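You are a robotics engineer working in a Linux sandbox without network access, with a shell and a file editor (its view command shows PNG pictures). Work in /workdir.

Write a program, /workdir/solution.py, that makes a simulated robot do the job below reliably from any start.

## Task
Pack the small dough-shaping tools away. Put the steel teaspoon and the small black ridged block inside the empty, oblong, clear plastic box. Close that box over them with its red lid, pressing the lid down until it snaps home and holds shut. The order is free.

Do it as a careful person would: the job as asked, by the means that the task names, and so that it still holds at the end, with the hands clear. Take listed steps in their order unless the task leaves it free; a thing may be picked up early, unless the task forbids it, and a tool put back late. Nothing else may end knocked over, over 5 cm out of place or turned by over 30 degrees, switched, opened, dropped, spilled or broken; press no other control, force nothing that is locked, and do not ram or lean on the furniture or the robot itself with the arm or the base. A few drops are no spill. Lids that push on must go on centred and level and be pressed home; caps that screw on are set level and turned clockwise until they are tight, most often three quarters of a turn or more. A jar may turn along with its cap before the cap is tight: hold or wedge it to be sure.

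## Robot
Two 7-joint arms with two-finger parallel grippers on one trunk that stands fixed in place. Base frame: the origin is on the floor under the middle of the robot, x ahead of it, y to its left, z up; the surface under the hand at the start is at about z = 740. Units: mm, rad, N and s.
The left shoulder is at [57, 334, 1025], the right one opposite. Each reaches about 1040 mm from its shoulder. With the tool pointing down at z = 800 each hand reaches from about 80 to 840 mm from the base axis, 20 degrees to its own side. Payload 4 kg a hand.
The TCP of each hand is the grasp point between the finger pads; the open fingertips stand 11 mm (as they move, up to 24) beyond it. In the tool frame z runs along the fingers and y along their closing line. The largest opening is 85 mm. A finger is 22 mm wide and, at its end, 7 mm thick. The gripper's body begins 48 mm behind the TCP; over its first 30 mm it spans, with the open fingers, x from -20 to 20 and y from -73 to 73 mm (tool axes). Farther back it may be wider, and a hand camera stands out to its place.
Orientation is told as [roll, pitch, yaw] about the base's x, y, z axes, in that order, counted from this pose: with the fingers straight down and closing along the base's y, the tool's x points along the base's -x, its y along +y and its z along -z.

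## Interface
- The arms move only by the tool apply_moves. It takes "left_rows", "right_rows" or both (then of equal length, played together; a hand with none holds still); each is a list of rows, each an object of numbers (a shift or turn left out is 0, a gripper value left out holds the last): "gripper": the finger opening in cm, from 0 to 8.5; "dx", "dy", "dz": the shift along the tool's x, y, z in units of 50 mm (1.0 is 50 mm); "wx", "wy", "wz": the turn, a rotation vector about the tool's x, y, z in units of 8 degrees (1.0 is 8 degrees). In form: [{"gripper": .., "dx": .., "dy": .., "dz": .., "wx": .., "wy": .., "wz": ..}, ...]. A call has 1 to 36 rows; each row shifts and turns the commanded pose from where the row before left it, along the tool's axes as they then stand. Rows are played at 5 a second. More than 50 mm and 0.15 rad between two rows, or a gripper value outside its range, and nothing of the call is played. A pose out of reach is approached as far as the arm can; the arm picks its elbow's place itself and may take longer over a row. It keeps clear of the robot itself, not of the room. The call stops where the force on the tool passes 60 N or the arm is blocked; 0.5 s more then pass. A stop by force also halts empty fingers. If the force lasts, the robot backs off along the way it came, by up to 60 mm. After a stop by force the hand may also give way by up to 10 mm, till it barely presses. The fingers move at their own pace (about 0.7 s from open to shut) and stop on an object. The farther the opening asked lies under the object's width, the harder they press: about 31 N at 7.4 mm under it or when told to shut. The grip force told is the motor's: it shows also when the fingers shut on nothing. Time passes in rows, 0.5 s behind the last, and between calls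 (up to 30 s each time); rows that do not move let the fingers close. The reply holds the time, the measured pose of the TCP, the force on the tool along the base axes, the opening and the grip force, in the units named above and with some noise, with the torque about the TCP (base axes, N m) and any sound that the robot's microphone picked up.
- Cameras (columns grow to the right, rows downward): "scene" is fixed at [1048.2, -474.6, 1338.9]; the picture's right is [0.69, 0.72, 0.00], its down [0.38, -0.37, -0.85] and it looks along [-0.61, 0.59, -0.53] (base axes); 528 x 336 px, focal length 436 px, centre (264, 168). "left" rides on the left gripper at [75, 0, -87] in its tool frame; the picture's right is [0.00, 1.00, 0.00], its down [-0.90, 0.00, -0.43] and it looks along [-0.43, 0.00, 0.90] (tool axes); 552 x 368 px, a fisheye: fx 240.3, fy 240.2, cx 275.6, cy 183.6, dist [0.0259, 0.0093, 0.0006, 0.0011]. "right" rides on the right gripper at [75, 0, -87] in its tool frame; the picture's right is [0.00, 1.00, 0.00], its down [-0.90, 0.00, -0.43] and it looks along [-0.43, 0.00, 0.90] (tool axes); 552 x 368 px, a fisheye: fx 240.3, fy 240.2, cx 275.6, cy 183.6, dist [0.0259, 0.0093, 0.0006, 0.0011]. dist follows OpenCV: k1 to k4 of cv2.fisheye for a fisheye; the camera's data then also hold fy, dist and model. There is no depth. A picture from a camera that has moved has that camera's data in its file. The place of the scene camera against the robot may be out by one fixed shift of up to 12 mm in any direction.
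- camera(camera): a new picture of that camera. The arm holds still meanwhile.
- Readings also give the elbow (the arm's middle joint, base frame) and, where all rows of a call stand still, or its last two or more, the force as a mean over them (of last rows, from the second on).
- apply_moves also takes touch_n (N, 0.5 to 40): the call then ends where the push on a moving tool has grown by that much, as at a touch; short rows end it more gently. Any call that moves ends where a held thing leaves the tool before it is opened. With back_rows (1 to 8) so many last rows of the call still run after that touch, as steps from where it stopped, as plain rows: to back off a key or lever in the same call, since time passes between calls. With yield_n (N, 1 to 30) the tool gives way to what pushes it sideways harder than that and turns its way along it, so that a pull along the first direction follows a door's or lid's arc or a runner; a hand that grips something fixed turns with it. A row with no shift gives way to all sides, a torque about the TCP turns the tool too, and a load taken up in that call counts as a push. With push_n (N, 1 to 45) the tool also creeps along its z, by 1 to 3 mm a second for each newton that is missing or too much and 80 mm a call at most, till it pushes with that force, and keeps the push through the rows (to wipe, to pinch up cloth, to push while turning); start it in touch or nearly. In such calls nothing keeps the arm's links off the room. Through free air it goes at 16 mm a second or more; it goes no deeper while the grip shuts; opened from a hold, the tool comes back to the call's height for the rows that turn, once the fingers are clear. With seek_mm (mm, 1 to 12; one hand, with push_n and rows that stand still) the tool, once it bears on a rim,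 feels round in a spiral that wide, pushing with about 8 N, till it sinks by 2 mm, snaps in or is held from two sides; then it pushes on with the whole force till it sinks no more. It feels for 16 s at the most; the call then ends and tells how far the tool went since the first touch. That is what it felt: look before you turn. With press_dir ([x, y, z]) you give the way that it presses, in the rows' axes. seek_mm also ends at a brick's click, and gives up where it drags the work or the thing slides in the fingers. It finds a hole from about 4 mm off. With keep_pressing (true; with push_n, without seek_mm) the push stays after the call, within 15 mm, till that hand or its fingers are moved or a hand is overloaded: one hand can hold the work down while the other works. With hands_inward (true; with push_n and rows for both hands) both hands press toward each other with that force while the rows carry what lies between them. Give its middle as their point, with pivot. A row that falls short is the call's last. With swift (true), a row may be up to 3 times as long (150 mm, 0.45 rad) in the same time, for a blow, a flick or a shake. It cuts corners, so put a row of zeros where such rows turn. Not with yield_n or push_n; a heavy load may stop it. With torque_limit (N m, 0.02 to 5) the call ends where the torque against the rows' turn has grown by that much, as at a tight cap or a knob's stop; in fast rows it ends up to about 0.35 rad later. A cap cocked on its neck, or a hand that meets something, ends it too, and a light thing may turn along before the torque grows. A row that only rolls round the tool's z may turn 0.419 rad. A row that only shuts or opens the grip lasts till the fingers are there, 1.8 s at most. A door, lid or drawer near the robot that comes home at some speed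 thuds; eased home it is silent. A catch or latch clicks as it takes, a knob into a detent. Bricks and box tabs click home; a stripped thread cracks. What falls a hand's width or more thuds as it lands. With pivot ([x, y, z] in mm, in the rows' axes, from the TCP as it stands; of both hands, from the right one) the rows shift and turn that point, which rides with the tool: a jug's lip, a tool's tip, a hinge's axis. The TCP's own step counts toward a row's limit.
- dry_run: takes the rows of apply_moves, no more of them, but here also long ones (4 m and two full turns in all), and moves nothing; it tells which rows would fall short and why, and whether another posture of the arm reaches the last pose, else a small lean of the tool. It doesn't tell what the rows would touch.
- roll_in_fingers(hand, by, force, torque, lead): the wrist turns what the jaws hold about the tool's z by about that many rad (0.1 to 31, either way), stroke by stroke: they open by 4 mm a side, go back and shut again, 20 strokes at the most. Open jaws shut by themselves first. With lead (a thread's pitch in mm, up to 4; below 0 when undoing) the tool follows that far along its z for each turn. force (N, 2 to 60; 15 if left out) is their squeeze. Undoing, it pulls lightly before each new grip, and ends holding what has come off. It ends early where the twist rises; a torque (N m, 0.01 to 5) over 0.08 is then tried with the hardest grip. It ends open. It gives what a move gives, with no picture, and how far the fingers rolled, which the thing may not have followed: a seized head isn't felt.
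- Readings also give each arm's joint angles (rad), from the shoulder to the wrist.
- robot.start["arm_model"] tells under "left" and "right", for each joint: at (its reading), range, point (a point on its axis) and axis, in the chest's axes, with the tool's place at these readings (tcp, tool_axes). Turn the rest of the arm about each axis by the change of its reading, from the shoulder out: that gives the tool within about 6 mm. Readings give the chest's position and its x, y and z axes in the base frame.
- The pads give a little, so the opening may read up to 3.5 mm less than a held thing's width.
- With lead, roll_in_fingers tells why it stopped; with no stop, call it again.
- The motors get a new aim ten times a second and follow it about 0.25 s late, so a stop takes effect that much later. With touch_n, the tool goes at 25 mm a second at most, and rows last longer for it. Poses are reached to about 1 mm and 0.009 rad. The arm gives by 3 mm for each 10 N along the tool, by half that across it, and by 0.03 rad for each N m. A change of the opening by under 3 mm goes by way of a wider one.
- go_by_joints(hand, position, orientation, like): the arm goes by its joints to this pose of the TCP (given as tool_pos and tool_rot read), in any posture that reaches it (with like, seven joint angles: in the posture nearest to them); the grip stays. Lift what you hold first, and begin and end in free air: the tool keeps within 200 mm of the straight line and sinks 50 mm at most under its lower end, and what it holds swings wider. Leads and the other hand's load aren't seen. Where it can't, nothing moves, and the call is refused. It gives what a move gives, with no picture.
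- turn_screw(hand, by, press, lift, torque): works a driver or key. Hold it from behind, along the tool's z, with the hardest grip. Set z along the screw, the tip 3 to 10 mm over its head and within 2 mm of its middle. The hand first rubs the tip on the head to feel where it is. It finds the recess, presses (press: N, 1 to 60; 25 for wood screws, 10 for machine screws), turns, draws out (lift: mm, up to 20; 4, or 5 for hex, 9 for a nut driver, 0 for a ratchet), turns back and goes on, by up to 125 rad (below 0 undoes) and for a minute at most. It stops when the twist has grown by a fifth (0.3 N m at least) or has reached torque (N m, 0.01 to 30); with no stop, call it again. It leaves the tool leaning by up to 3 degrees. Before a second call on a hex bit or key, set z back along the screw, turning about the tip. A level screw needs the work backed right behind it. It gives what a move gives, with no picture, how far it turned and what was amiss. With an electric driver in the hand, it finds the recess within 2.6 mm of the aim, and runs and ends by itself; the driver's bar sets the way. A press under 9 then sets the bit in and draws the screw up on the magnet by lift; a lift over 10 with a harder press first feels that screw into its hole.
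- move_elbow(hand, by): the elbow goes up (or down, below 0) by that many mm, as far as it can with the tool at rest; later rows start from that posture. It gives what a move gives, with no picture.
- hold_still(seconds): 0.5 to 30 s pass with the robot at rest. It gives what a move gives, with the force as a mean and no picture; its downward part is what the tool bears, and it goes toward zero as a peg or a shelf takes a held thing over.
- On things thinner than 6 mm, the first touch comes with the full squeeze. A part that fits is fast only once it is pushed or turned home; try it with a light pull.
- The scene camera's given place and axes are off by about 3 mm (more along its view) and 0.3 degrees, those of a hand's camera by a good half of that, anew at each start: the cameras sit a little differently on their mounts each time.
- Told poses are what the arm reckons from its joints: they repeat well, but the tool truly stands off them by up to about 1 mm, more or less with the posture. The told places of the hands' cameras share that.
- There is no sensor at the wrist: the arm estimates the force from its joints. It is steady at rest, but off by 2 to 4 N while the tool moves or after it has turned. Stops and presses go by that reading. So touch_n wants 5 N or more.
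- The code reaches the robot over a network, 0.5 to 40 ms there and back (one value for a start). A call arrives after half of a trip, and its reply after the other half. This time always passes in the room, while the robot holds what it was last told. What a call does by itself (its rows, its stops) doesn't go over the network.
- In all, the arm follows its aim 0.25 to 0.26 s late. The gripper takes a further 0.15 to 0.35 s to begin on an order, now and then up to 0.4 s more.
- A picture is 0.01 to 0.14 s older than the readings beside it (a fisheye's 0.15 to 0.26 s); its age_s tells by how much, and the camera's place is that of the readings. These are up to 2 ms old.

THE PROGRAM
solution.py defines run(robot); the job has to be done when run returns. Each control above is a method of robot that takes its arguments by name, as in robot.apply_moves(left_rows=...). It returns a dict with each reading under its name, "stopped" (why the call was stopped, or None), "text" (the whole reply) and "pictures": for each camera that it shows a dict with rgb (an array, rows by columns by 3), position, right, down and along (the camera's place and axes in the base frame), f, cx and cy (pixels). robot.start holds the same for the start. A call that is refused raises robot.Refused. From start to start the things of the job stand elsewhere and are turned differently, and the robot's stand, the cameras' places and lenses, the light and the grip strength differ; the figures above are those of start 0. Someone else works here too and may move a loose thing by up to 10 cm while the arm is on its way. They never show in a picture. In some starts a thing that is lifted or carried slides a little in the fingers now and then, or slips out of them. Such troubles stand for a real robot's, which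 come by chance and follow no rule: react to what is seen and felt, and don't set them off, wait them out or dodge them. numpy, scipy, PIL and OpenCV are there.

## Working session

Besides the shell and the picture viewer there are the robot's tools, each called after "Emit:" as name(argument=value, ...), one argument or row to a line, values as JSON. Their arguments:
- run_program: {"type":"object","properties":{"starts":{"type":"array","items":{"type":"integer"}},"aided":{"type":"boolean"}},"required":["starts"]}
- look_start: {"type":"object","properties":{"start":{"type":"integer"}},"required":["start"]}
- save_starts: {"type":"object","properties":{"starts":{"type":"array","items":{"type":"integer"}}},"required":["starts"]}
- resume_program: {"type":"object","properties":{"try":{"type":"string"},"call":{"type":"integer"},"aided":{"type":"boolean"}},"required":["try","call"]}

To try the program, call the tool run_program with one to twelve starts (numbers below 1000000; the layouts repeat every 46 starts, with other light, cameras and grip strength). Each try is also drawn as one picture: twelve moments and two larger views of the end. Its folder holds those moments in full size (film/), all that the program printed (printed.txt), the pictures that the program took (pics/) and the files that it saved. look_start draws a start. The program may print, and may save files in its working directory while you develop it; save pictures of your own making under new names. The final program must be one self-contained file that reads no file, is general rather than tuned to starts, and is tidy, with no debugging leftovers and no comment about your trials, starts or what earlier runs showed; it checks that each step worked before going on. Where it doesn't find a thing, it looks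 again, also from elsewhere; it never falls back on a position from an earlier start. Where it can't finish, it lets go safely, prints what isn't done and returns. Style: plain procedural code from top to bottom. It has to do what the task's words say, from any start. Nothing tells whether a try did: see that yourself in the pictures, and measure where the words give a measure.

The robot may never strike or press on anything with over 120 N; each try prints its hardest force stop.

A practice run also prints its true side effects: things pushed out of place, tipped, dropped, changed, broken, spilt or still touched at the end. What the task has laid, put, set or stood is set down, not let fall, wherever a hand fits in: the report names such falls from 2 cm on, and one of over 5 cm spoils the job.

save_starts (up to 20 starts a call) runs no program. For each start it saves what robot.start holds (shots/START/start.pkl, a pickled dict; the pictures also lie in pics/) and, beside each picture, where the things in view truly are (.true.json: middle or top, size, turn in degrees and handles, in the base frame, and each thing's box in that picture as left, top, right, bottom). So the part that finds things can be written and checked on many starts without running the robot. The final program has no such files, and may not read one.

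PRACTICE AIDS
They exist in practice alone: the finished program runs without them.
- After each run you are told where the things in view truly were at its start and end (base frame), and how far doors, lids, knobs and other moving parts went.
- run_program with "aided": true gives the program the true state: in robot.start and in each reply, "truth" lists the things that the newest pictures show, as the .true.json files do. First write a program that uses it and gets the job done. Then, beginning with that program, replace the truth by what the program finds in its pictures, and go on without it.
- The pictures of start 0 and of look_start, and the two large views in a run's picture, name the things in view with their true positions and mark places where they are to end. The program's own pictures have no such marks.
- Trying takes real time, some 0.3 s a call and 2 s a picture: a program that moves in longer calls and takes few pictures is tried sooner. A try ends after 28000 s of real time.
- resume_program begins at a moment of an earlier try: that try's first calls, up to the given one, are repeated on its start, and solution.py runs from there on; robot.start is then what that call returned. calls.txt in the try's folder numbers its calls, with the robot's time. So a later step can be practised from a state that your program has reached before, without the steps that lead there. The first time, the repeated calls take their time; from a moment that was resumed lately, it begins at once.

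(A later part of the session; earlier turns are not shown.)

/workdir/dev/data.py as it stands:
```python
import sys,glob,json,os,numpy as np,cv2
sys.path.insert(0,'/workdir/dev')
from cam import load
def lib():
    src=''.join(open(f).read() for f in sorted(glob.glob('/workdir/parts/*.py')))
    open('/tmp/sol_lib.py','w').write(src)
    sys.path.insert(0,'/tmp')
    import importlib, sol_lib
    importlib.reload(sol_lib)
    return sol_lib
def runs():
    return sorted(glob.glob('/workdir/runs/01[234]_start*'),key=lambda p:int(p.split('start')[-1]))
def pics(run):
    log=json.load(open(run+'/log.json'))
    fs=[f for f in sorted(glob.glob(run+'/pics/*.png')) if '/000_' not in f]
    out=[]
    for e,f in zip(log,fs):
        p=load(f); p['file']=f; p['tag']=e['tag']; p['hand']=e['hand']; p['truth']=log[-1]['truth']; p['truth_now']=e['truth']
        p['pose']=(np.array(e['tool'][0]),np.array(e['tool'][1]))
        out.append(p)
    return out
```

```bash
cd /workdir && cat parts/d_vision.py parts/e_look.py
```

```text
# ---------------------------------------------------------------- pictures

def project(picture, points):
    """Pixels (column, row) of base-frame points in a fisheye picture."""
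    offset = points - picture["position"]
    x, y, z = (offset @ np.array(picture[axis]) for axis in ("right", "down", "along"))
    radius = np.hypot(x, y) + 1e-9
    angle = np.arctan2(radius, z)
    scale = angle * np.polyval([*picture["dist"][::-1], 1.0], angle ** 2) / radius
    return np.stack([picture["cx"] + picture["f"] * x * scale,
                     picture["cy"] + picture["fy"] * y * scale], -1).astype(np.float32)


def cover(picture, blocks, pose):
    """Strike out the pixels on which blocks, given in the frame of a pose, fall."""
    for low, high in blocks:
        pixels = project(picture, pose[0] + block_points(low, high, 10) @ pose[1].T)
        hull = cv2.convexHull(pixels.astype(np.int32))
        cv2.fillConvexPoly(picture["clear"], hull, 0)
        cv2.polylines(picture["clear"], [hull], True, 0, 8)


def prepare(picture, pose, opening):
    """Add to a hand's picture its table colours and its clear part: in the lens circle, off the gripper."""
    picture = dict(picture, position=np.array(picture["position"], float),
                   clear=np.zeros(picture["rgb"].shape[:2], np.uint8))
    cv2.circle(picture["clear"], (int(picture["cx"]), int(picture["cy"])), int(1.09 * picture["f"]), 1, -1)
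    cover(picture, gripper_blocks(opening)[:-1], pose)
    picture["wood"], picture["mat"] = table_colours(picture)
    return picture


def plan_view(picture, height, area=AREA, cell=2.0):
    """The picture laid flat at a height: log colours, and where they are valid. Rows run along x."""
    x, y = np.meshgrid(np.arange(*area[0], cell), np.arange(*area[1], cell), indexing="ij")
    pixels = project(picture, np.stack([x, y, np.full_like(x, height)], -1))
    colours = cv2.remap(np.log(picture["rgb"].astype(np.float32) + 4), pixels, None, cv2.INTER_LINEAR)
    return colours, cv2.remap(picture["clear"], pixels, None, cv2.INTER_NEAREST) > 0


def table_colours(picture):
    """The log colour of the bare wood, and how much lighter the white mat is."""
    colours, valid = plan_view(picture, TABLE, cell=4.0)
    samples = cv2.blur(colours, (3, 3))[30:-20][valid[30:-20]]
    red, light, blue = samples.T
    brown = (red - blue > 0.18) & (red - light < 0.5) & (light < np.log(150))
    wood = np.median(light[brown]) + np.median((samples - light[:, None])[brown], axis=0)
    white = (light > wood[1] + 0.8) & (red - blue < 0.25)
    return wood, np.percentile(light[white], 60) - wood[1] if white.sum() > 300 else 1.1


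def ramp(values, low, high):
    return np.clip((values - low) / (high - low), 0, 1).astype(np.float32)


def disc(diameter, cell):
    return cv2.getStructuringElement(cv2.MORPH_ELLIPSE, (2 * int(diameter / cell / 2) + 1,) * 2)


def layers(picture, height, area=AREA, cell=2.0):
    """Plan views, each from 0 to 1, of what the picture shows at a height."""
    colours, valid = plan_view(picture, height, area, cell)
    red, light, blue = np.moveaxis(colours - picture["wood"], -1, 0).astype(np.float32)
    grey = ramp(cv2.GaussianBlur(blue - red, None, 1.2 / cell), 0.08, 0.25)
    reds = ramp(red - light, 0.2, 0.5)
    wood = (1 - grey) * ramp(cv2.GaussianBlur(red - light, None, 1.2 / cell), 0.22, 0.1) * ramp(light, 0.8, 0.5)
    level = np.maximum(cv2.morphologyEx(light, cv2.MORPH_CLOSE, disc(30, cell)), picture["mat"] - 0.12)
    mat = grey * ramp(light - level, -0.3, -0.08)
    white = cv2.morphologyEx(cv2.morphologyEx(mat, cv2.MORPH_OPEN, disc(10, cell)), cv2.MORPH_CLOSE, disc(16, cell))
    white = cv2.dilate(white, disc(8, cell))
    border = white * cv2.dilate(wood, disc(8, cell))
    thing = np.clip(1 - wood - mat * white - border, 0, 1)
    ridge = cv2.morphologyEx(cv2.GaussianBlur(light, None, 1.0 / cell), cv2.MORPH_TOPHAT, disc(12, cell))
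    pale = ramp(light - picture["mat"], -0.35, -0.2)
    olive = ramp(cv2.GaussianBlur(2 * light - red - blue, None, 6 / cell), 0.02, 0.06)
    found = dict(seen=np.ones_like(light), red=reds, thing=thing, steel=np.minimum(thing, grey) * (1 - reds), pale=pale, wood=wood * (1 - olive), grey=grey * (1 - olive),
                 rim=(1 - pale) * grey * ramp(ridge, 0.02, 0.1))
    found = {name: (layer * valid).astype(np.float32) for name, layer in found.items()}
    return dict(found, corner=np.array([area[0][0], area[1][0]]), cell=cell)


# ---------------------------------------------------------------- finding things

def outline(length, width, radius, count=48):
    """Points evenly spread round a rounded oblong, and its outward normals there."""
    angles = np.concatenate([np.linspace(q, q + 1, 12) for q in range(4)] + [[4]]) * np.pi / 2
    normals = np.c_[np.cos(angles), np.sin(angles)]
    corners = np.r_[np.repeat([[1, 1], [-1, 1], [-1, -1], [1, -1]], 12, axis=0), [[1, 1]]]
    points = corners * [length / 2 - radius, width / 2 - radius] + radius * normals
    along = np.r_[0, np.cumsum(np.linalg.norm(np.diff(points, axis=0), axis=1))]
    even = (np.arange(count) + 0.5) * along[-1] / count
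    return [np.c_[np.interp(even, along, v[:, 0]), np.interp(even, along, v[:, 1])] for v in (points, normals)]


def lattice(length, width, columns, rows, middle=0.0):
    return np.array(list(itertools.product(np.linspace(-length / 2, length / 2, columns) + middle,
                                           np.linspace(-width / 2, width / 2, rows))))


def under(view, layer, places, points):
    """A layer's values under a shape's points, for each place (x, y, yaw) of that shape."""
    x, y, yaw = np.asarray(places, np.float32).T[:, :, None]
    u, v = points.astype(np.float32).T
    rows = (x - view["corner"][0] + u * np.cos(yaw) - v * np.sin(yaw)) / view["cell"]
    columns = (y - view["corner"][1] + u * np.sin(yaw) + v * np.cos(yaw)) / view["cell"]
    return cv2.remap(view[layer], columns.astype(np.float32), rows.astype(np.float32), cv2.INTER_LINEAR)


def likeness(kind, view, places):
    """How well a kind of thing fits each place: about 1 at best."""
    def at(layer, points):
        return under(view, layer, places, points)

    def mean(layer, points):
        return at(layer, points).mean(1)

    def crowded(layer, points):
        return mean(layer, points) + 1 - mean("seen", points)

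    if kind == "block":
        return mean("steel", lattice(52, 20, 7, 3)) - 1.5 * crowded("thing", outline(74, 42, 8, 24)[0])
    if kind == "spoon":
        bowl = mean("steel", outline(34, 18, 9, 10)[0] + [46, 0])
        handle = np.minimum(mean("steel", lattice(30, 0, 5, 1, -50)), mean("steel", lattice(35, 0, 5, 1, -5)))
        around = np.r_[lattice(85, 26, 6, 2, -32), lattice(75, 44, 4, 2, -32), lattice(24, 44, 3, 2, 46)]
        ends = np.maximum(mean("thing", lattice(8, 6, 2, 2, -84)), mean("thing", lattice(8, 12, 2, 2, 84)))
        return (0.7 * np.sqrt(bowl * np.minimum(1, 1.6 * handle)) + 0.3 * handle * bowl
                - 1.5 * crowded("thing", around) - 0.3 * ends)
    if kind == "lid":
        return (mean("red", outline(160, 88, 18, 32)[0]) * mean("red", lattice(110, 40, 4, 2))
                - crowded("red", outline(182, 110, 28, 32)[0]))
    # The clear box shows as a grey patch with a light rim over the wood, and hardly at all over the mat.
    rim, normals = outline(158, 86, 21, 40)
    inside = lattice(130, 60, 5, 3)
    ring = at("rim", rim) * at("grey", rim - 7 * normals)
    framed = (ring * at("wood", rim + 7 * normals)).mean(1)
    return ((ring.mean(1) + framed) / (0.6 + 1.4 * np.maximum(mean("seen", rim) - mean("pale", rim), 0.3))
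            * (1 - mean("seen", inside) + mean("grey", inside)) ** 2
            * ramp(framed, 0.0, 0.2) * ramp(mean("seen", rim), 0.3, 0.75))


def search(kind, picture, area, height):
    """The best likeness of a thing in a picture, and its place (x, y, yaw)."""
    layer, core, least, full_turn = {"block": ("steel", 16, 0.7, np.pi), "spoon": ("steel", 3, 0.3, 2 * np.pi),
                                     "lid": ("red", 50, 0.7, np.pi), "box": ("grey", 70, 0.65, np.pi)}[kind]
    view = layers(picture, height, area)
    share, seen = (cv2.blur(view[name], (1 + core // 2,) * 2) for name in (layer, "seen"))
    likely = share > least * np.maximum(seen, 0.4)
    spots = (np.argwhere(likely[::2, ::2]) * 2 * view["cell"] + view["corner"])[:30000]
    if not len(spots):
        return 0.0, None
    yaws = np.arange(0, full_turn, np.radians(5))
    scores = np.array([likeness(kind, view, np.c_[spots, np.full(len(spots), yaw)]) for yaw in yaws])
    best_yaws, best_spots = np.unravel_index(np.argsort(-scores, axis=None)[:12], scores.shape)
    steps = np.array(list(itertools.product(range(-3, 4), repeat=3))) * [1, 1, 0.02]
    places = np.concatenate([place + steps for place in np.c_[spots[best_spots], yaws[best_yaws]]])
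    best = places[np.argmax(likeness(kind, view, places))]
    scores = likeness(kind, view, best + steps)
    weights = np.exp((scores - scores.max()) / 0.02)
    return float(scores.max()), best + weights @ steps / weights.sum()


def fit_edges(kind, picture, pose):
    """Move the pose of the lid or the box till its outline lies on the picture's edges.

    Returns the pose and the share of the outline that was found there.
    """
    top, bottom, contrast, tilt_cost = {"lid": (5.0, -8.5, 0.08, 10.0), "box": (0.0, -2.0, 0.04, 1e4)}[kind]
    points, normals = (np.c_[v, np.zeros(96)] for v in outline(*SHAPE[kind], 96))
    red, green, _ = np.moveaxis(picture["rgb"] / np.exp(picture["wood"]), -1, 0).astype(np.float32)
    signal = red - green if kind == "lid" else green
    costs = np.array([0.1, 0.1, 0.1 if kind == "lid" else 1.0, tilt_cost, tilt_cost, 1.0])
    centre, axes = pose
    for span in (9, 9, 5, 3, 3):
        eye = (picture["position"] - centre) @ axes
        facing = np.sum((eye - points) * normals, axis=1)
        edge = points + np.outer(np.where(facing > 0, bottom, top), UP)
        across = normals - np.outer(facing / (eye[2] - edge[:, 2]), UP)
        levers = np.c_[across, np.cross(edge, across)]
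        offsets = np.arange(-span - 1, span + 1.1, 0.25)
        pixels = project(picture, centre + (edge[:, None] + offsets[:, None] * normals[:, None]) @ axes.T)
        profiles = cv2.remap(signal, pixels, None, cv2.INTER_CUBIC)
        slopes = -4 * ndimage.gaussian_filter1d(profiles, 3, axis=1, order=1)[:, 4:-4]
        found = offsets[4:-4][slopes.argmax(1)]
        good = cv2.remap(picture["clear"], pixels, None, cv2.INTER_NEAREST).all(1) & (slopes.max(1) > contrast)
        if good.sum() < 20:
            return pose, 0.0
        step = optimize.least_squares(lambda s: np.r_[levers[good] @ s - found[good], s * costs],
                                      np.zeros(6), loss="cauchy", f_scale=span / 6, x_scale="jac").x
        centre, axes = centre + axes @ step[:3], axes @ turn(step[3:])
    return (centre, axes), float(np.mean(good * np.exp(-(levers @ step - found) ** 2)))


def locate(kind, picture, area=AREA):
    """The likeness and the pose of a thing in a picture; the pose is None where it isn't seen."""
    heights = [HEIGHT[kind]] + ([RIM] if kind == "lid" else [])
    above = 4.0 if kind == "lid" else 0.0
    score, place, height = max((search(kind, picture, area, h + above) + (h,) for h in heights),
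                               key=lambda found: found[0])
    if score < LEAST_LIKENESS[kind]:
        return score, None
    pose = np.r_[place[:2], height], turn(UP * place[2])
    if kind in ("lid", "box"):
        pose, share = fit_edges(kind, picture, pose)
        if share < 0.25:
            return score, None
    if kind == "box":
        pose = np.r_[pose[0][:2], RIM], turn(UP * yaw_of(pose))
    if kind == "lid":
        # The lid's x runs from the tab to the far end; on the table the tab props its own end up.
        lying = height < RIM or "lid" not in state["things"]
        if pose[1][:, 0] @ (UP if lying else -state["things"]["lid"][1][:, 0]) > 0:
            pose = pose[0], pose[1] @ turn(UP * np.pi)
        pose = np.r_[pose[0][:2], height], turn(UP * yaw_of(pose)) @ turn([0, 0.055 * (height < RIM), 0])
    return score, pose


# ---------------------------------------------------------------- looking

def snapshot(hand):
    picture = state["robot"].camera(camera=hand)["pictures"][hand]
    return prepare(picture, measured(hand), float(reading(hand, "grip_width")))


def look(hand):
    """A new picture from a hand. What it shows of the bare table goes into the chart."""
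    picture = snapshot(hand)
    if state["held"]:
        cover(picture, BULK[state["held"]["kind"]], compose(measured(hand), state["held"]["in hand"]))
    view = layers(picture, TABLE)
    chart = state.setdefault("chart", dict(corner=view["corner"], cell=view["cell"], bare=0.0, wood=0.0, seen=0.0))
    chart["bare"] = np.maximum(chart["bare"], cv2.medianBlur(view["seen"] - view["thing"], 5))
    chart["wood"] = chart["wood"] + view["wood"]
    chart["seen"] = chart["seen"] + view["seen"]
    return picture


def near_edge():
    """The x at which the table begins."""
    chart = state["chart"]
    share = chart["wood"][:, 100:-100].sum(1) / (chart["seen"][:, 100:-100].sum(1) + 50)
    return chart["corner"][0] + chart["cell"] * np.argmax(share > 0.7 * share.max())


def survey(kinds):
    """Look over the whole table for these things, and again from elsewhere while one is missing."""
    best = {}
    for lanes, height in (({"right": -170, "left": 300}, 1000), ({"left": 450, "right": -20}, 940),
                          ({"right": -300, "left": 130}, 940)):
        for hand, y in lanes.items():
            for x, lean in ((600, 0.0), (720, 0.17), (820, 0.42)):
                travel(hand, within_reach(hand, (np.array([x, y, height], float), tool_axes(0.0, lean))))
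                set_opening(hand, OPEN)
                picture = look(hand)
                for kind in kinds:
                    score, pose = locate(kind, picture)
                    if pose is not None:
                        score -= 0.0003 * np.linalg.norm((pose[0] - picture["position"])[:2])
                        best[kind] = max(best.get(kind, (-1, None)), (score, pose), key=lambda found: found[0])
        state["things"].update({kind: found[1] for kind, found in best.items()})
        if len(best) == len(kinds):
            return True
    raise Setback("can't find the " + " or the ".join(kind for kind in kinds if kind not in best))


def spot(kind, picture):
    """The thing's pose in a picture, near where it was last seen; None if it isn't there."""
    before = state["things"][kind]
    x, y, _ = before[0]
    pose = locate(kind, picture, ((x - 220, x + 220), (y - 220, y + 220)))[1]
    if pose is not None and kind in ("block", "box") and pose[1][:, 0] @ before[1][:, 0] < 0:
        return pose[0], pose[1] @ turn(UP * np.pi)
    return pose


def look_closely(hand, kind, azimuth=None):
    """Note where a thing is now. True if a close view showed it about where it was thought to be."""
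    before = state["things"][kind]
    sight = (-0.35, 0.0, 1.0) if kind in TOOLS else (-0.2, 0.0, 1.0)
    for distance, side in ((210, azimuth), (300, None)):
        pose = view_pose(hand, before[0], distance, side, sight)
        if pose is not None:
            travel(hand, pose)
            set_opening(hand, OPEN)
            found = spot(kind, look(hand))
            if found is not None:
                state["things"][kind] = found
                return distance == 210 and apart(before, found) < 35
    survey([kind])
    return False


def measure(hand, kind):
    """Place the lid or the box finely: two opposite views cancel the camera's own offset."""
    towards = bearing(hand, state["things"][kind][0])
    side = np.copysign(np.pi / 2, wrist_roll(hand, state["aim"][hand]))
    views = []
    for azimuth in (towards + side, towards - side):
        if not look_closely(hand, kind, azimuth):
            raise Setback(f"the {kind} is not where it was")
        views.append(state["things"][kind])
    (centre, axes), (other_centre, other_axes) = views
    spin = Rotation.from_matrix(axes.T @ other_axes).as_rotvec()
    if np.linalg.norm(centre - other_centre) > 12 or np.linalg.norm(spin) > 0.08:
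        raise Setback(f"the two views of the {kind} disagree")
    state["things"][kind] = (centre + other_centre) / 2, axes @ turn(spin / 2)


def lid_in_hand(hand):
    """The held lid's pose in the tool frame, as the hand's camera sees it."""
    picture, tool = snapshot(hand), measured(hand)
    fits = [fit_edges("lid", picture, compose(tool, compose((np.zeros(3), turn([0, -droop, 0])), LID_IN_HAND)))
            for droop in (0.0, 0.15, 0.3)]
    pose, share = max(fits, key=lambda fit: fit[1])
    if share < 0.3:
        raise Setback("the lid sits askew in the hand")
    return compose(inverse(tool), pose)
```

```bash
cd /workdir && cat parts/f_plan.py
```

```text
# ---------------------------------------------------------------- planning

def footprint(kind, pose, margin=0.0):
    length, width, radius = SHAPE[kind]
    points = outline(length + 2 * margin, width + 2 * margin, radius + margin, 40)[0]
    return pose[0] + points @ turn(UP * yaw_of(pose))[:, :2].T


def gap(kind, pose, points):
    """How far points lie outside a thing's footprint (below 0: inside it)."""
    length, width, radius = SHAPE[kind]
    local = np.abs((points - pose[0]) @ turn(UP * yaw_of(pose))[:, :2]) - [length / 2 - radius, width / 2 - radius]
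    return np.linalg.norm(np.maximum(local, 0), axis=-1) + np.minimum(local.max(-1), 0) - radius


def collides(pose, opening, things, margin=3.0):
    """Would the gripper touch one of these things? It may reach into the box."""
    points = pose[0] + gripper_points(opening) @ pose[1].T
    for kind, place in things.items():
        low = points[points[:, 2] < place[0][2] + TOP[kind] - HEIGHT[kind] + margin]
        distance = gap(kind, place, low)
        if kind == "box":
            distance = np.maximum(distance, -distance - 4 - 0.14 * (RIM - low[:, 2]))
        if np.any(distance < margin):
            return True
    return False


def lid_is_on():
    return state["things"]["lid"][0][2] > RIM - 15


def others(kind):
    """The things that stand apart from this one."""
    together = {kind, "box"} if kind == "lid" and lid_is_on() else {kind}
    return {name: pose for name, pose in state["things"].items() if name not in together}


def distance_from(hand, pose):
    return np.hypot(*(pose[0] - shoulder(hand))[:2])


def nearest_hand(kind):
    return min(HANDS, key=lambda hand: distance_from(hand, state["things"][kind]))


def pinch_pose(kind, pose, pitch, flip, ground):
    """The fingers on the block's ends or across the spoon's handle, their tips just above the ground."""
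    azimuth = yaw_of(pose) + np.pi * flip + (np.pi / 2 if kind == "block" else 0.0)
    axes = tool_axes(azimuth, pitch, azimuth)
    tips = np.r_[pose[0][:2], ground + 1.5 + 11 * abs(np.sin(pitch))]
    return tips - tip_length(GRIP[kind][1]) * axes[:, 2], axes


def taking_pose(hand, kind, pitch, flip):
    pose = pinch_pose(kind, state["things"][kind], pitch, flip, TABLE)
    return pose if reachable(hand, pose) and not collides(pose, GRIP[kind][0], others(kind)) else None


def laying_pose(hand, kind, pitch, flip):
    """The most upright pose that lays a tool in the box, or None."""
    box = state["things"]["box"]
    ground = FLOOR + (13 if state["packed"] or kind == "spoon" else 0)
    if kind == "block":
        leans, shifts = (0.0, 0.09, 0.17, 0.25), [(0, 0, 0), (0, 8, 0), (0, -8, 0), (12, 0, 0), (-12, 0, 0)]
    else:
        leans, shifts = (0.0, 0.09, 0.17), [(0, 0, 1), (0, 0, 4), (0, 0, 7)]
    position, axes = pinch_pose(kind, box, pitch, flip, ground)
    tips = position + tip_length(GRIP[kind][1]) * axes[:, 2]
    for lean, shift in itertools.product(leans, shifts):
        swing = turn(np.cross(heading(bearing(hand, box[0])), UP) * lean)
        pose = tips + swing @ (position - tips) + box[1] @ shift + UP * 20 * lean, swing @ axes
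        if reachable(hand, raised(pose, RIM + 5 - ground)) and not collides(pose, GRIP[kind][2], {"box": box}):
            return pose
    return None


def packing_plan(kind):
    """The easiest (hand, pitch, flip on the table, flip in the box) to pack a thing, or None."""
    plans = []
    for hand, pitch, flip, box_flip in itertools.product(HANDS, PITCHES, (0, 1), (0, 1)):
        poses = taking_pose(hand, kind, pitch, flip), laying_pose(hand, kind, pitch, box_flip)
        if None not in poses:
            level = pinch_pose(kind, state["things"]["box"], pitch, box_flip, FLOOR)
            lean = Rotation.from_matrix(level[1].T @ poses[1][1]).magnitude()
            cost = abs(pitch) + 2 * lean + 0.05 * sum(abs(wrist_roll(hand, pose)) for pose in poses)
            plans.append((cost, hand, pitch, flip, box_flip))
    return min(plans)[1:] if plans else None


def tab_pose(lid, distance):
    """The hand square to the lid, at that distance from its middle on the tab's side."""
    return compose(lid, (np.array([-distance, 0, 10]), LID_IN_HAND[1]))


def can_take_lid(hand, lid, spare=0.0):
    poses = [tab_pose(lid, 87), tab_pose(lid, 106)]
    return (all(reachable(hand, raised(pose, 20), spare) for pose in poses)
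            and not any(collides(pose, GRIP["lid"][0], others("lid"), 3 + spare) for pose in poses))


def hook_poses(direction, in_hand=LID_IN_HAND):
    """The lid goes down nose up before the box, hooks its near end and swings level over it."""
    hook = np.array([-82, 0, -8.5])
    stages = [(-22, 25, 22), (-22, -4, 22)] + [(2 + 4 * s, -4 - 2.5 * s, 22 * (1 - s)) for s in np.linspace(0, 1, 11)]
    poses = []
    for ahead, height, tilt in stages:
        axes = turn(UP * direction) @ turn([0, -np.radians(tilt), 0])
        middle = state["things"]["box"][0] + heading(direction) * (ahead - 81) + UP * height - axes @ hook
        poses.append(compose((middle, axes), inverse(in_hand)))
    return poses


def hook_direction(hand):
    """The way along the box in which this hand can put the lid on, or None."""
    box = state["things"]["box"]
    direction = yaw_of(box) + np.pi * (np.cos(yaw_of(box) - bearing(hand, box[0])) < 0)
    return direction if reachable(hand, hook_poses(direction)[-1]) else None


def side_views(hand, direction):
    """Poses from which the camera sees the box past the held lid, with the lid over the table; the handiest first."""
    poses = [view_pose(hand, state["things"]["box"][0], 235, direction + spin, (-0.25, side, 1))
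             for spin in np.radians([0, 30, -30, 60, -60, 90, -90]) for side in (1.0, -1.0)]
    poses = [pose for pose in poses if pose and pose[1][2, 2] < -0.97 and on_table(
        footprint("lid", compose(pose, LID_IN_HAND), 30.0)).all()]
    return sorted(poses, key=lambda pose: np.linalg.norm(pose[0] - state["aim"][hand][0])
                  + 200 * abs(wrap(swing_and_azimuth(pose[1])[1] - direction)))


def hands_for(kind):
    """The hands that can bring a thing into or onto the box where it stands."""
    if kind == "lid":
        return [hand for hand in HANDS if hook_direction(hand) is not None]
    return [hand for hand in HANDS
            if any(laying_pose(hand, kind, pitch, flip) for pitch in PITCHES for flip in (0, 1))]


def on_table(points, overhang=0.0):
    return (points[..., 0] > near_edge() - overhang) & (points[..., 1] > -420) & (points[..., 1] < 600)


def has_room(kind, shifts):
    """For each shift of a thing: would it lie on bare table there, clear of the others?"""
    edge = footprint(kind, state["things"][kind], 6.0)
    points = edge + shifts[..., None, :]
    overhang = -15.0 if kind in TOOLS else 12.0
    room = on_table(points, overhang).sum(-1) >= on_table(edge, overhang).sum()
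    for name, pose in others(kind).items():
        room &= gap(name, pose, points).min(-1) > min(8.0, gap(name, pose, edge).min() - 0.5)
    chart = state["chart"]
    cells = np.moveaxis((points[..., :2] - chart["corner"]) / chart["cell"], -1, 0)
    taken = on_table(points, -10.0) & (ndimage.map_coordinates(chart["bare"], cells, order=1) < 0.3)
    for name, pose in state["things"].items():
        taken &= gap(name, pose, points) > 25
    return room & (taken.sum(-1) <= 2)


def pressing_plan(kind, shift):
    """The most upright (hand, pose, opening) to press on a thing and slide it that far, or None."""
    centre, axes = state["things"][kind]
    trailing = -shift / max(np.linalg.norm(shift), 1.0)
    point, opening = {"block": (centre + 6 * UP, 0.0), "spoon": (centre + 46 * axes[:, 0] - 4 * UP, 0.0),
                      "lid": (centre + 5.5 * UP + 18 * trailing * lid_is_on(), 40.0 * shift.any())}[kind]
    tips = block_points((-11, -opening / 2 - 8, tip_length(opening)), (11, opening / 2 + 8, tip_length(opening)), 99)
    steps = np.linspace(0, 1, 2 + int(np.linalg.norm(shift) / 25))
    for lean, hand, aside in itertools.product(np.radians(np.arange(0, 65, 4)), HANDS, (0, 0.4, -0.4)):
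        towards = bearing(hand, point) + aside
        tool = tool_axes(towards, lean, towards)
        corners = tips @ tool.T
        position = point - corners[corners[:, 2] < corners[:, 2].min() + 1].mean(0)
        if (all(reachable(hand, (position + shift * s + UP * 30, tool)) for s in (0, 1))
                and not any(collides((position + shift * s, tool), opening, others(kind)) for s in steps)):
            return hand, (position, tool), opening
    return None


def carrying_plan(shift):
    """The most upright (hand, pose) to pinch a wall of the box and carry it that far, or None."""
    spots = [(0, 41), (0, -41), (35, 41), (35, -41), (-35, 41), (-35, -41), (77, 0), (-77, 0)]
    walls = [compose(state["things"]["box"], (np.array([x, y, 0]), turn(UP * np.pi / 2 * (y == 0)))) for x, y in spots]
    for pitch, wall, hand, flip in itertools.product(PITCHES + (0.5, -0.5, 0.65, -0.65), walls, HANDS, (0, 1)):
        pose = pinch_pose("box", wall, pitch, flip, RIM - 26)
        if (all(reachable(hand, (pose[0] + shift * s + UP * 30, pose[1])) for s in (0, 1))
                and not collides(pose, GRIP["box"][0], state["things"], 1.0)):
            return hand, pose
    return None


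def shortest_shift(kind, suits, detour):
    """The shortest straight shift of a thing to a place that suits, or None.

    With `detour` it may instead be the first leg of a way round what lies between.
    """
    centre, axes = state["things"][kind]
    plan = carrying_plan if kind == "box" else functools.partial(pressing_plan, kind)
    if suits((centre, axes)) or not plan(np.zeros(3)):
        return None
    shifts = np.stack(np.meshgrid(np.arange(-405, 151, 15), np.arange(-450, 451, 15), 0.0, indexing="ij"), -1)[:, :, 0]
    lengths = np.linalg.norm(shifts, axis=-1)
    room = has_room(kind, shifts)
    way_left = np.full(room.shape, np.inf)
    way_left[room] = [0.0 if suits((centre + shift, axes)) else np.inf for shift in shifts[room]]
    for _ in range(80 * detour):
        way_left = np.where(room, np.minimum(way_left, ndimage.minimum_filter(way_left, 3) + 1), np.inf)
    nearer = way_left < way_left[lengths == 0]
    for shift in shifts[nearer][np.argsort((40 * way_left + lengths)[nearer])]:
        if has_room(kind, np.outer(np.linspace(0, 1, 30), shift)).all() and plan(shift):
            return shift
    return None


def suits_taking(kind, hands, pose):
    """Could one of these hands take the thing if it lay there?"""
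    if kind == "lid":
        return any(can_take_lid(hand, pose, 10.0) for hand in hands)
    return (any(distance_from(hand, pose) < 690 for hand in hands)
            and all(gap(name, place, pose[0]) > 85 for name, place in others(kind).items()))


def suits_box(kind, hand, distance, clearance, box):
    """Would the box stand that near to the hand there, and that clear of the thing?"""
    return distance_from(hand, box) < distance and all(
        gap("box", box, footprint(name, pose)).min() > (clearance if name == kind else 30)
        for name, pose in others("box").items())


def rearranging_plan(kinds):
    """The (thing, shift) that best brings one of these things and the box into one hand's reach."""
    wishes = [(kind, functools.partial(suits_taking, kind, hands_for(kind))) for kind in kinds]
    for (distance, clearance), kind in itertools.product(((705, 100), (705, 50), (735, 30)), kinds):
        wishes.append(("box", functools.partial(suits_box, kind, nearest_hand(kind), distance, clearance)))
    for hand, kind in itertools.product(HANDS, kinds):
        if not hands_for(kind):
            wishes.append(("box", functools.partial(suits_box, kind, hand, 705, 30)))
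    for detour, (kind, suits) in itertools.product((False, True), wishes):
        shift = shortest_shift(kind, suits, detour)
        if shift is not None:
            return kind, shift
    raise Setback("no hand can bring the " + " or the ".join(kinds) + " to the box")
```

```bash
cd /workdir && cat parts/g_task.py dev/debug_tail.py dev/evalset.py
```

```text
# ---------------------------------------------------------------- handling

def touch(kind, shift):
    """Set the fingertips on a thing. Returns the hand, and its pose there."""
    plan = pressing_plan(kind, shift)
    if plan is None:
        raise Setback(f"no hand gets at the {kind}")
    hand, pose, opening = plan
    travel(hand, within_reach(hand, raised(pose, max(40.0, 845 - pose[0][2]))))
    set_opening(hand, opening)
    height = touch_down(hand, pose, 20, 10)
    if height is None or abs(height) > 9:
        raise Setback(f"the fingertips missed the {kind}")
    return hand, raised(pose, height)


def slide(kind, shift):
    """Press on a thing with the fingertips and slide it over the table. Returns the hand."""
    hand, pose = touch(kind, shift)
    pressed = raised(pose, -4)
    move(hand, [pressed], step=4.0)
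    move(hand, [(pressed[0] + shift, pressed[1])], step=8.0)
    rise(hand)
    return hand


def grip(hand, kind, pose):
    set_opening(hand, 0.0)
    state["held"] = {"hand": hand, "kind": kind, "from": pose, "in hand": compose(inverse(pose), state["things"][kind])}
    check_hold()


def check_hold():
    kind, width = state["held"]["kind"], float(reading(state["held"]["hand"], "grip_width"))
    if not -4.5 < width - GRIP[kind][1] < 5:
        raise Setback(f"the {kind} is not in the grip, which reads {width:.1f} mm")


def take(hand, kind, pose):
    travel(hand, within_reach(hand, raised(pose, 80)), height=845.0)
    set_opening(hand, GRIP[kind][0])
    if (touch_down(hand, pose, 25) or 0) > 3:
        raise Setback(f"the fingers landed on the {kind}")
    grip(hand, kind, pose)


def release():
    """Open the holding hand, and note where that leaves the thing."""
    held, state["held"] = state["held"], None
    hand, kind = held["hand"], held["kind"]
    place = compose(measured(hand), held["in hand"])
    state["things"][kind] = np.r_[place[0][:2], HEIGHT[kind]], turn(UP * yaw_of(place))
    set_opening(hand, min(OPEN, max(GRIP[kind][2], float(reading(hand, "grip_width")) + 8)))


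def let_go():
    """Set down what a hand holds where it came from, and raise the hands."""
    held = state["held"]
    if held:
        hand = held["hand"]
        try:
            if reading(hand, "grip_width") > 1.5 and np.linalg.norm(state["aim"][hand][0] - held["from"][0]) > 5:
                rise(hand)
                travel(hand, within_reach(hand, raised(held["from"], 70)), step=25.0)
                touch_down(hand, held["from"], 45)
        except Setback as setback:
            print(f"While setting the {held['kind']} down: {setback}")
        release()
    for hand in HANDS:
        if state["aim"][hand][0][2] < 835:
            rise(hand)


def carry_box(shift):
    """Pinch a wall of the box and carry it, just off the table. Returns the hand."""
    hand, pose = carrying_plan(shift)
    take(hand, "box", pose)
    end = pose[0] + shift, pose[1]
    move(hand, [raised(pose, 8), raised(end, 8), end], step=8.0)
    release()
    rise(hand)
    return hand


def shift_thing(kind, shift):
    """Carry the open box, or slide another thing, and look where it has got to."""
    before = state["things"][kind]
    hand = carry_box(shift) if kind == "box" else slide(kind, shift)
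    state["things"][kind] = before[0] + shift, before[1]
    with_box = kind == "box" or (kind == "lid" and lid_is_on())
    look_closely(hand, kind)
    if with_box:
        state["box shift"] += (state["things"][kind][0] - before[0]) * [1, 1, 0]


def rearrange(kinds):
    """Shift one of these things, or the box, so that one hand reaches both."""
    kind = rearranging_plan(kinds)[0]
    if look_closely(nearest_hand(kind), kind):
        shift_thing(*rearranging_plan(kinds))


# ---------------------------------------------------------------- the job

def hover_over_box(hand, kind, pitch, flip):
    """Carry a thing to the box and look at the box again. Returns the pose that lays the thing in."""
    for distance in (175, 240, 175, 240):
        pose = laying_pose(hand, kind, pitch, flip)
        view = pose and view_pose(hand, state["things"]["box"][0], distance, swing_and_azimuth(pose[1])[1], (-0.2, 0, 1))
        if view is None:
            raise Setback("the box is out of reach")
        travel(hand, view, height=845.0, step=25.0)
        check_hold()
        before, found = state["things"]["box"], spot("box", look(hand))
        if found is not None:
            state["things"]["box"] = found
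            pose = laying_pose(hand, kind, pitch, flip)
            if pose is not None and apart(before, found) < 10:
                travel(hand, within_reach(hand, (np.r_[pose[0][:2], 845.0], pose[1])), height=845.0, step=25.0)
                return pose
    raise Setback("the box is not where it was")


def put_in(kind, hand, pitch, flip, box_flip):
    """Take a tool from the table and lay it in the box."""
    steady = look_closely(hand, kind, swing_and_azimuth(taking_pose(hand, kind, pitch, flip)[1])[1])
    pose = taking_pose(hand, kind, pitch, flip)
    if not steady or pose is None:
        return
    take(hand, kind, pose)
    rise(hand)
    pose = hover_over_box(hand, kind, pitch, box_flip)
    height = touch_down(hand, pose, 825 - pose[0][2], 4)
    check_hold()
    if (height or 0) > 18:
        raise Setback(f"the {kind} did not go down into the box")
    release()
    rise(hand)
    del state["things"][kind]
    state["packed"].append(kind)
    look_closely(hand, "box")


def pack_tools():
    """One round at getting the tools into the box; True once both lie there."""
    left = [kind for kind in TOOLS if kind not in state["packed"]]
    for kind in left:
        plan = packing_plan(kind)
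        if plan is not None:
            put_in(kind, *plan)
            return False
    if left:
        rearrange(sorted(left, key=lambda kind: state["things"][kind][0][0]))
    return not left


def take_lid(hand):
    """Square the lid by a push on its tab, then pinch the tab's side edges."""
    lid = state["things"]["lid"]
    travel(hand, within_reach(hand, raised(tab_pose(lid, 106), 80)), height=850.0)
    set_opening(hand, 40.0)
    if touch_down(hand, tab_pose(lid, 106), 25) is not None:
        raise Setback("the fingers met something beside the lid")
    move(hand, [tab_pose(lid, 91), tab_pose(lid, 93)], step=2.5)
    set_opening(hand, GRIP["lid"][0])
    pose = tab_pose(lid, 87.5)
    move(hand, [pose], step=2.0)
    state["things"]["lid"] = compose(pose, LID_IN_HAND)
    grip(hand, "lid", pose)


def lay_lid():
    """Take the lid from the table and hook it onto the box."""
    things = state["things"]
    able = [hand for hand in hands_for("lid") if can_take_lid(hand, things["lid"])]
    if not able:
        rearrange(["lid"])
        return
    hand = able[-1]
    measure(hand, "box")
    measure(hand, "lid")
    direction = hook_direction(hand)
    if direction is None or not can_take_lid(hand, things["lid"]):
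        return
    take_lid(hand)
    first_sight = lid_in_hand(hand)
    move(hand, [raised(state["aim"][hand], 20)], step=5.0)
    views = side_views(hand, direction)[:2]
    for view in views:
        travel(hand, view, height=865.0, step=25.0)
        found = spot("box", look(hand))
        if found is not None and apart(found, things["box"]) < 14:
            break
    else:
        if views:
            raise Setback("the box is not where it was")
    travel(hand, raised(hook_poses(direction)[0], 25), height=865.0, step=25.0)
    check_hold()
    slid = compose(lid_in_hand(hand), inverse(first_sight))
    poses = hook_poses(direction, compose(slid, LID_IN_HAND))
    move(hand, poses[:1], step=15.0)
    move(hand, poses[1:2], step=8.0)
    move(hand, poses[2:], step=3.0)
    check_hold()
    lid_in_hand(hand)
    release()
    things["lid"] = things["box"][0] + 7 * heading(direction), turn(UP * direction)
    move(hand, [(poses[-1][0] - 12 * heading(direction), poses[-1][1])], step=4.0)
    rise(hand)


def shut_box():
    """One round at shutting the box; True once the lid has snapped home."""
    if not lid_is_on():
        lay_lid()
    elif look_closely(nearest_hand("lid"), "lid") and lid_is_on():
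        state["snapped"] = False
        hand, pose = touch("lid", np.zeros(3))
        for depth in (8, 14, 20, 26):
            if not state["snapped"]:
                follow(hand, [raised(pose, -depth)], step=3.0)
        rise(hand)
        if not state["snapped"]:
            raise Setback("the lid did not snap")
        return True
    return False


def return_box():
    """One round at sliding the shut box back to where it stood; True once it is there."""
    distance = np.linalg.norm(state["box shift"])
    if distance < 25:
        return True
    if look_closely(nearest_hand("lid"), "lid"):
        shift_thing("lid", -state["box shift"] * (1 - 10 / distance))
    return False


def run(robot):
    chest = np.array(robot.start["chest position"])
    state.update({"robot": robot, "reply": robot.start, "things": {}, "packed": [], "held": None, "snapped": False,
                  "box shift": np.zeros(3), "busy": set(HANDS), "opening": dict.fromkeys(HANDS, OPEN),
                  "shoulder": {hand: chest + robot.start["arm_model"][hand]["point"][1] for hand in HANDS}})
    state["aim"] = {hand: measured(hand) for hand in HANDS}
    steps = [("finding the things", lambda: survey(["box", "lid", "spoon", "block"])),
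             ("putting the spoon and the block in the box", pack_tools),
             ("shutting the box", shut_box),
             ("sliding the box back", return_box)]
    for name, step in steps:
        for _ in range(16):
            try:
                if step():
                    break
            except Setback as setback:
                print(f"While {name}: {setback}")
                let_go()
        else:
            print("Not done:", name)
            break
    for hand in list(state["busy"]):
        rest(hand)


# ================================================================ DEBUG WRAPPER
import json, time, pickle
np.set_printoptions(precision=1, suppress=True, linewidth=200)
_N = {'block': 'small ridged block', 'spoon': 'teaspoon', 'lid': 'lid', 'box': 'food box'}
_T = {}; _LOG = []
def _truth(r):
    for t in r.get('truth') or []:
        if 'centre' in t: _T[t['name']] = t
def _err(kind, pose):
    t = _T.get(_N[kind])
    if pose is None or t is None: return f"{kind} None (true {t and t['centre']})"
    m = 360 if kind in ('spoon', 'lid') else 180
    return f"{kind} at {pose[0]} yaw {np.degrees(yaw_of(pose)):.0f} err {(pose[0]-t['centre'])[:2]} {(np.degrees(yaw_of(pose))-t['yaw']+m/2)%m-m/2:.1f} truez {t['centre'][2]} tilt {t['tilt']}"
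class _R:
    def __init__(s, r): s.r = r; s.start = r.start; s.Refused = r.Refused; s.n = 0; _truth(r.start)
    def __getattr__(s, name):
        f = getattr(s.r, name)
        def g(**kw):
            s.n += 1
            r = f(**kw); _truth(r)
            heard = [l for l in r['text'].split('\n') if 'heard' in l or 'sound' in l]
            h = 'left' if 'left_rows' in kw else 'right'
            if r.get('stopped') or heard: print(f"      #{s.n} t={r.get('clock')} {h} stop={str(r['stopped']).replace('the force on the tool changed by as much as was asked','TOUCH').split(';')[0][11:90]} {heard} F={r[h+'_contact_force']} w={r[h+'_grip_width']}")
            if name == 'camera':
                h = kw['camera']
                _LOG.append(dict(n=s.n, hand=h, truth=dict(_T), pos=list(reading(h,'tool_pos')), rot=list(reading(h,'tool_rot')), width=float(reading(h,'grip_width')), held=state['held'] and [state['held']['kind'], state['held']['in hand'][0].tolist(), state['held']['in hand'][1].tolist()], things={k: [v[0].tolist(), v[1].tolist()] for k, v in state['things'].items()}))
                json.dump(_LOG, open('log.json', 'w'))
            return r
        return g
def _wrap(name, after):
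    f = globals()[name]
    def g(*a, **k):
        r = f(*a, **k); after(r, *a, **k); return r
    globals()[name] = g
def _p(*a): print(f"  #{state['robot'].n}", *a)
_wrap('survey', lambda r, kinds: [_p('survey', _err(k, state['things'][k])) for k in kinds] + [_p('edge', near_edge())])
_wrap('spot', lambda r, kind, p: _p('spot', _err(kind, r)))
_wrap('measure', lambda r, hand, kind: _p('MEASURE', hand, _err(kind, state['things'][kind])))
_wrap('packing_plan', lambda r, kind: r and _p('plan', kind, r))
_wrap('rearranging_plan', lambda r, kinds: _p('rearrange', kinds, r))
_wrap('lid_in_hand', lambda r, hand: _p('in hand', r[0], np.degrees(Rotation.from_matrix(r[1]@LID_IN_HAND[1].T).as_rotvec()), 'F', reading(hand,'contact_force'), 'dz %.1f'%(measured(hand)[0][2]-state['aim'][hand][0][2]), 'lid z %.1f'%compose(measured(hand),r)[0][2], _err('lid',compose(measured(hand),r))))
_wrap('shift_thing', lambda r, kind, s: _p('shifted', kind, s, 'box shift', state['box shift']))
_wrap('touch', lambda r, kind, s: _p('touch', kind, r[0], 'lean %.0f' % np.degrees(np.arccos(min(1,-r[1][1][2, 2])))))
_wrap('touch_down', lambda r, hand, *a: _p('touch_down', r, 'z %.1f' % measured(hand)[0][2], 'w', reading(hand, 'grip_width')))
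_wrap('grip', lambda r, hand, kind, p: _p('grip', hand, kind, reading(hand, 'grip_width')))
import builtins
_OUT = []
def print(*a):
    line = ' '.join(str(x) for x in a); _OUT.append(line); open('trace.txt', 'a').write(line + '\n')
    if not line.startswith('  ') or 'left the tool' in line or 'thud' in line: builtins.print(line.strip()[:200])
def _flush(): pass
_run = run
def run(robot):
    t0 = time.process_time()
    _run(_R(robot))
    _flush()
    print('END clock', state['reply'].get('clock'), 'calls', state['robot'].n, 'cpu %.0f' % (time.process_time() - t0))
import sys; sys.path.insert(0,'/workdir/dev')
from data import *
from scipy.spatial.transform import Rotation
N={'block':'small ridged block','spoon':'teaspoon','lid':'lid','box':'food box'}
def load_run(L,run):
    log=json.load(open(run+'/log.json'))
    fs=[f for f in sorted(glob.glob(run+'/pics/*.png'),key=lambda f:int(os.path.basename(f).split('_')[0])) if '/000_' not in f]
    for e,f in zip(log,fs):
        if 'tool' in e: pose=(np.array(e['tool'][0]),np.array(e['tool'][1])); w=85; held=None
        else: pose=(np.array(e['pos']),Rotation.from_euler('xyz',e['rot']).as_matrix()@L.TOOL_DOWN); w=e['width']; held=e['held']
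        if isinstance(held,str): continue
        p=L.prepare(load(f),pose,w); p['whole']=p['clear'].copy()
        if held: L.cover(p,L.BULK[held[0]],L.compose(pose,(np.array(held[1]),np.array(held[2]))))
        T=dict(log[-1]['truth']) if 'tool' in e else {}
        T.update(e['truth'])
        p.update(file=f,pose=pose,held=held,truth={k:T[n] for k,n in N.items() if n in T},tag=e.get('tag'),n=e.get('n'),hand=e['hand'],things=e.get('things'),run=os.path.basename(run))
        yield p
def all_runs(pat='0*'):
    return [r for r in sorted(glob.glob(f'/workdir/runs/{pat}_start*')) if os.path.exists(r+'/log.json') and int(os.path.basename(r)[:3])>=12 and os.path.basename(r)[:3] not in ('015','016','017')]
```

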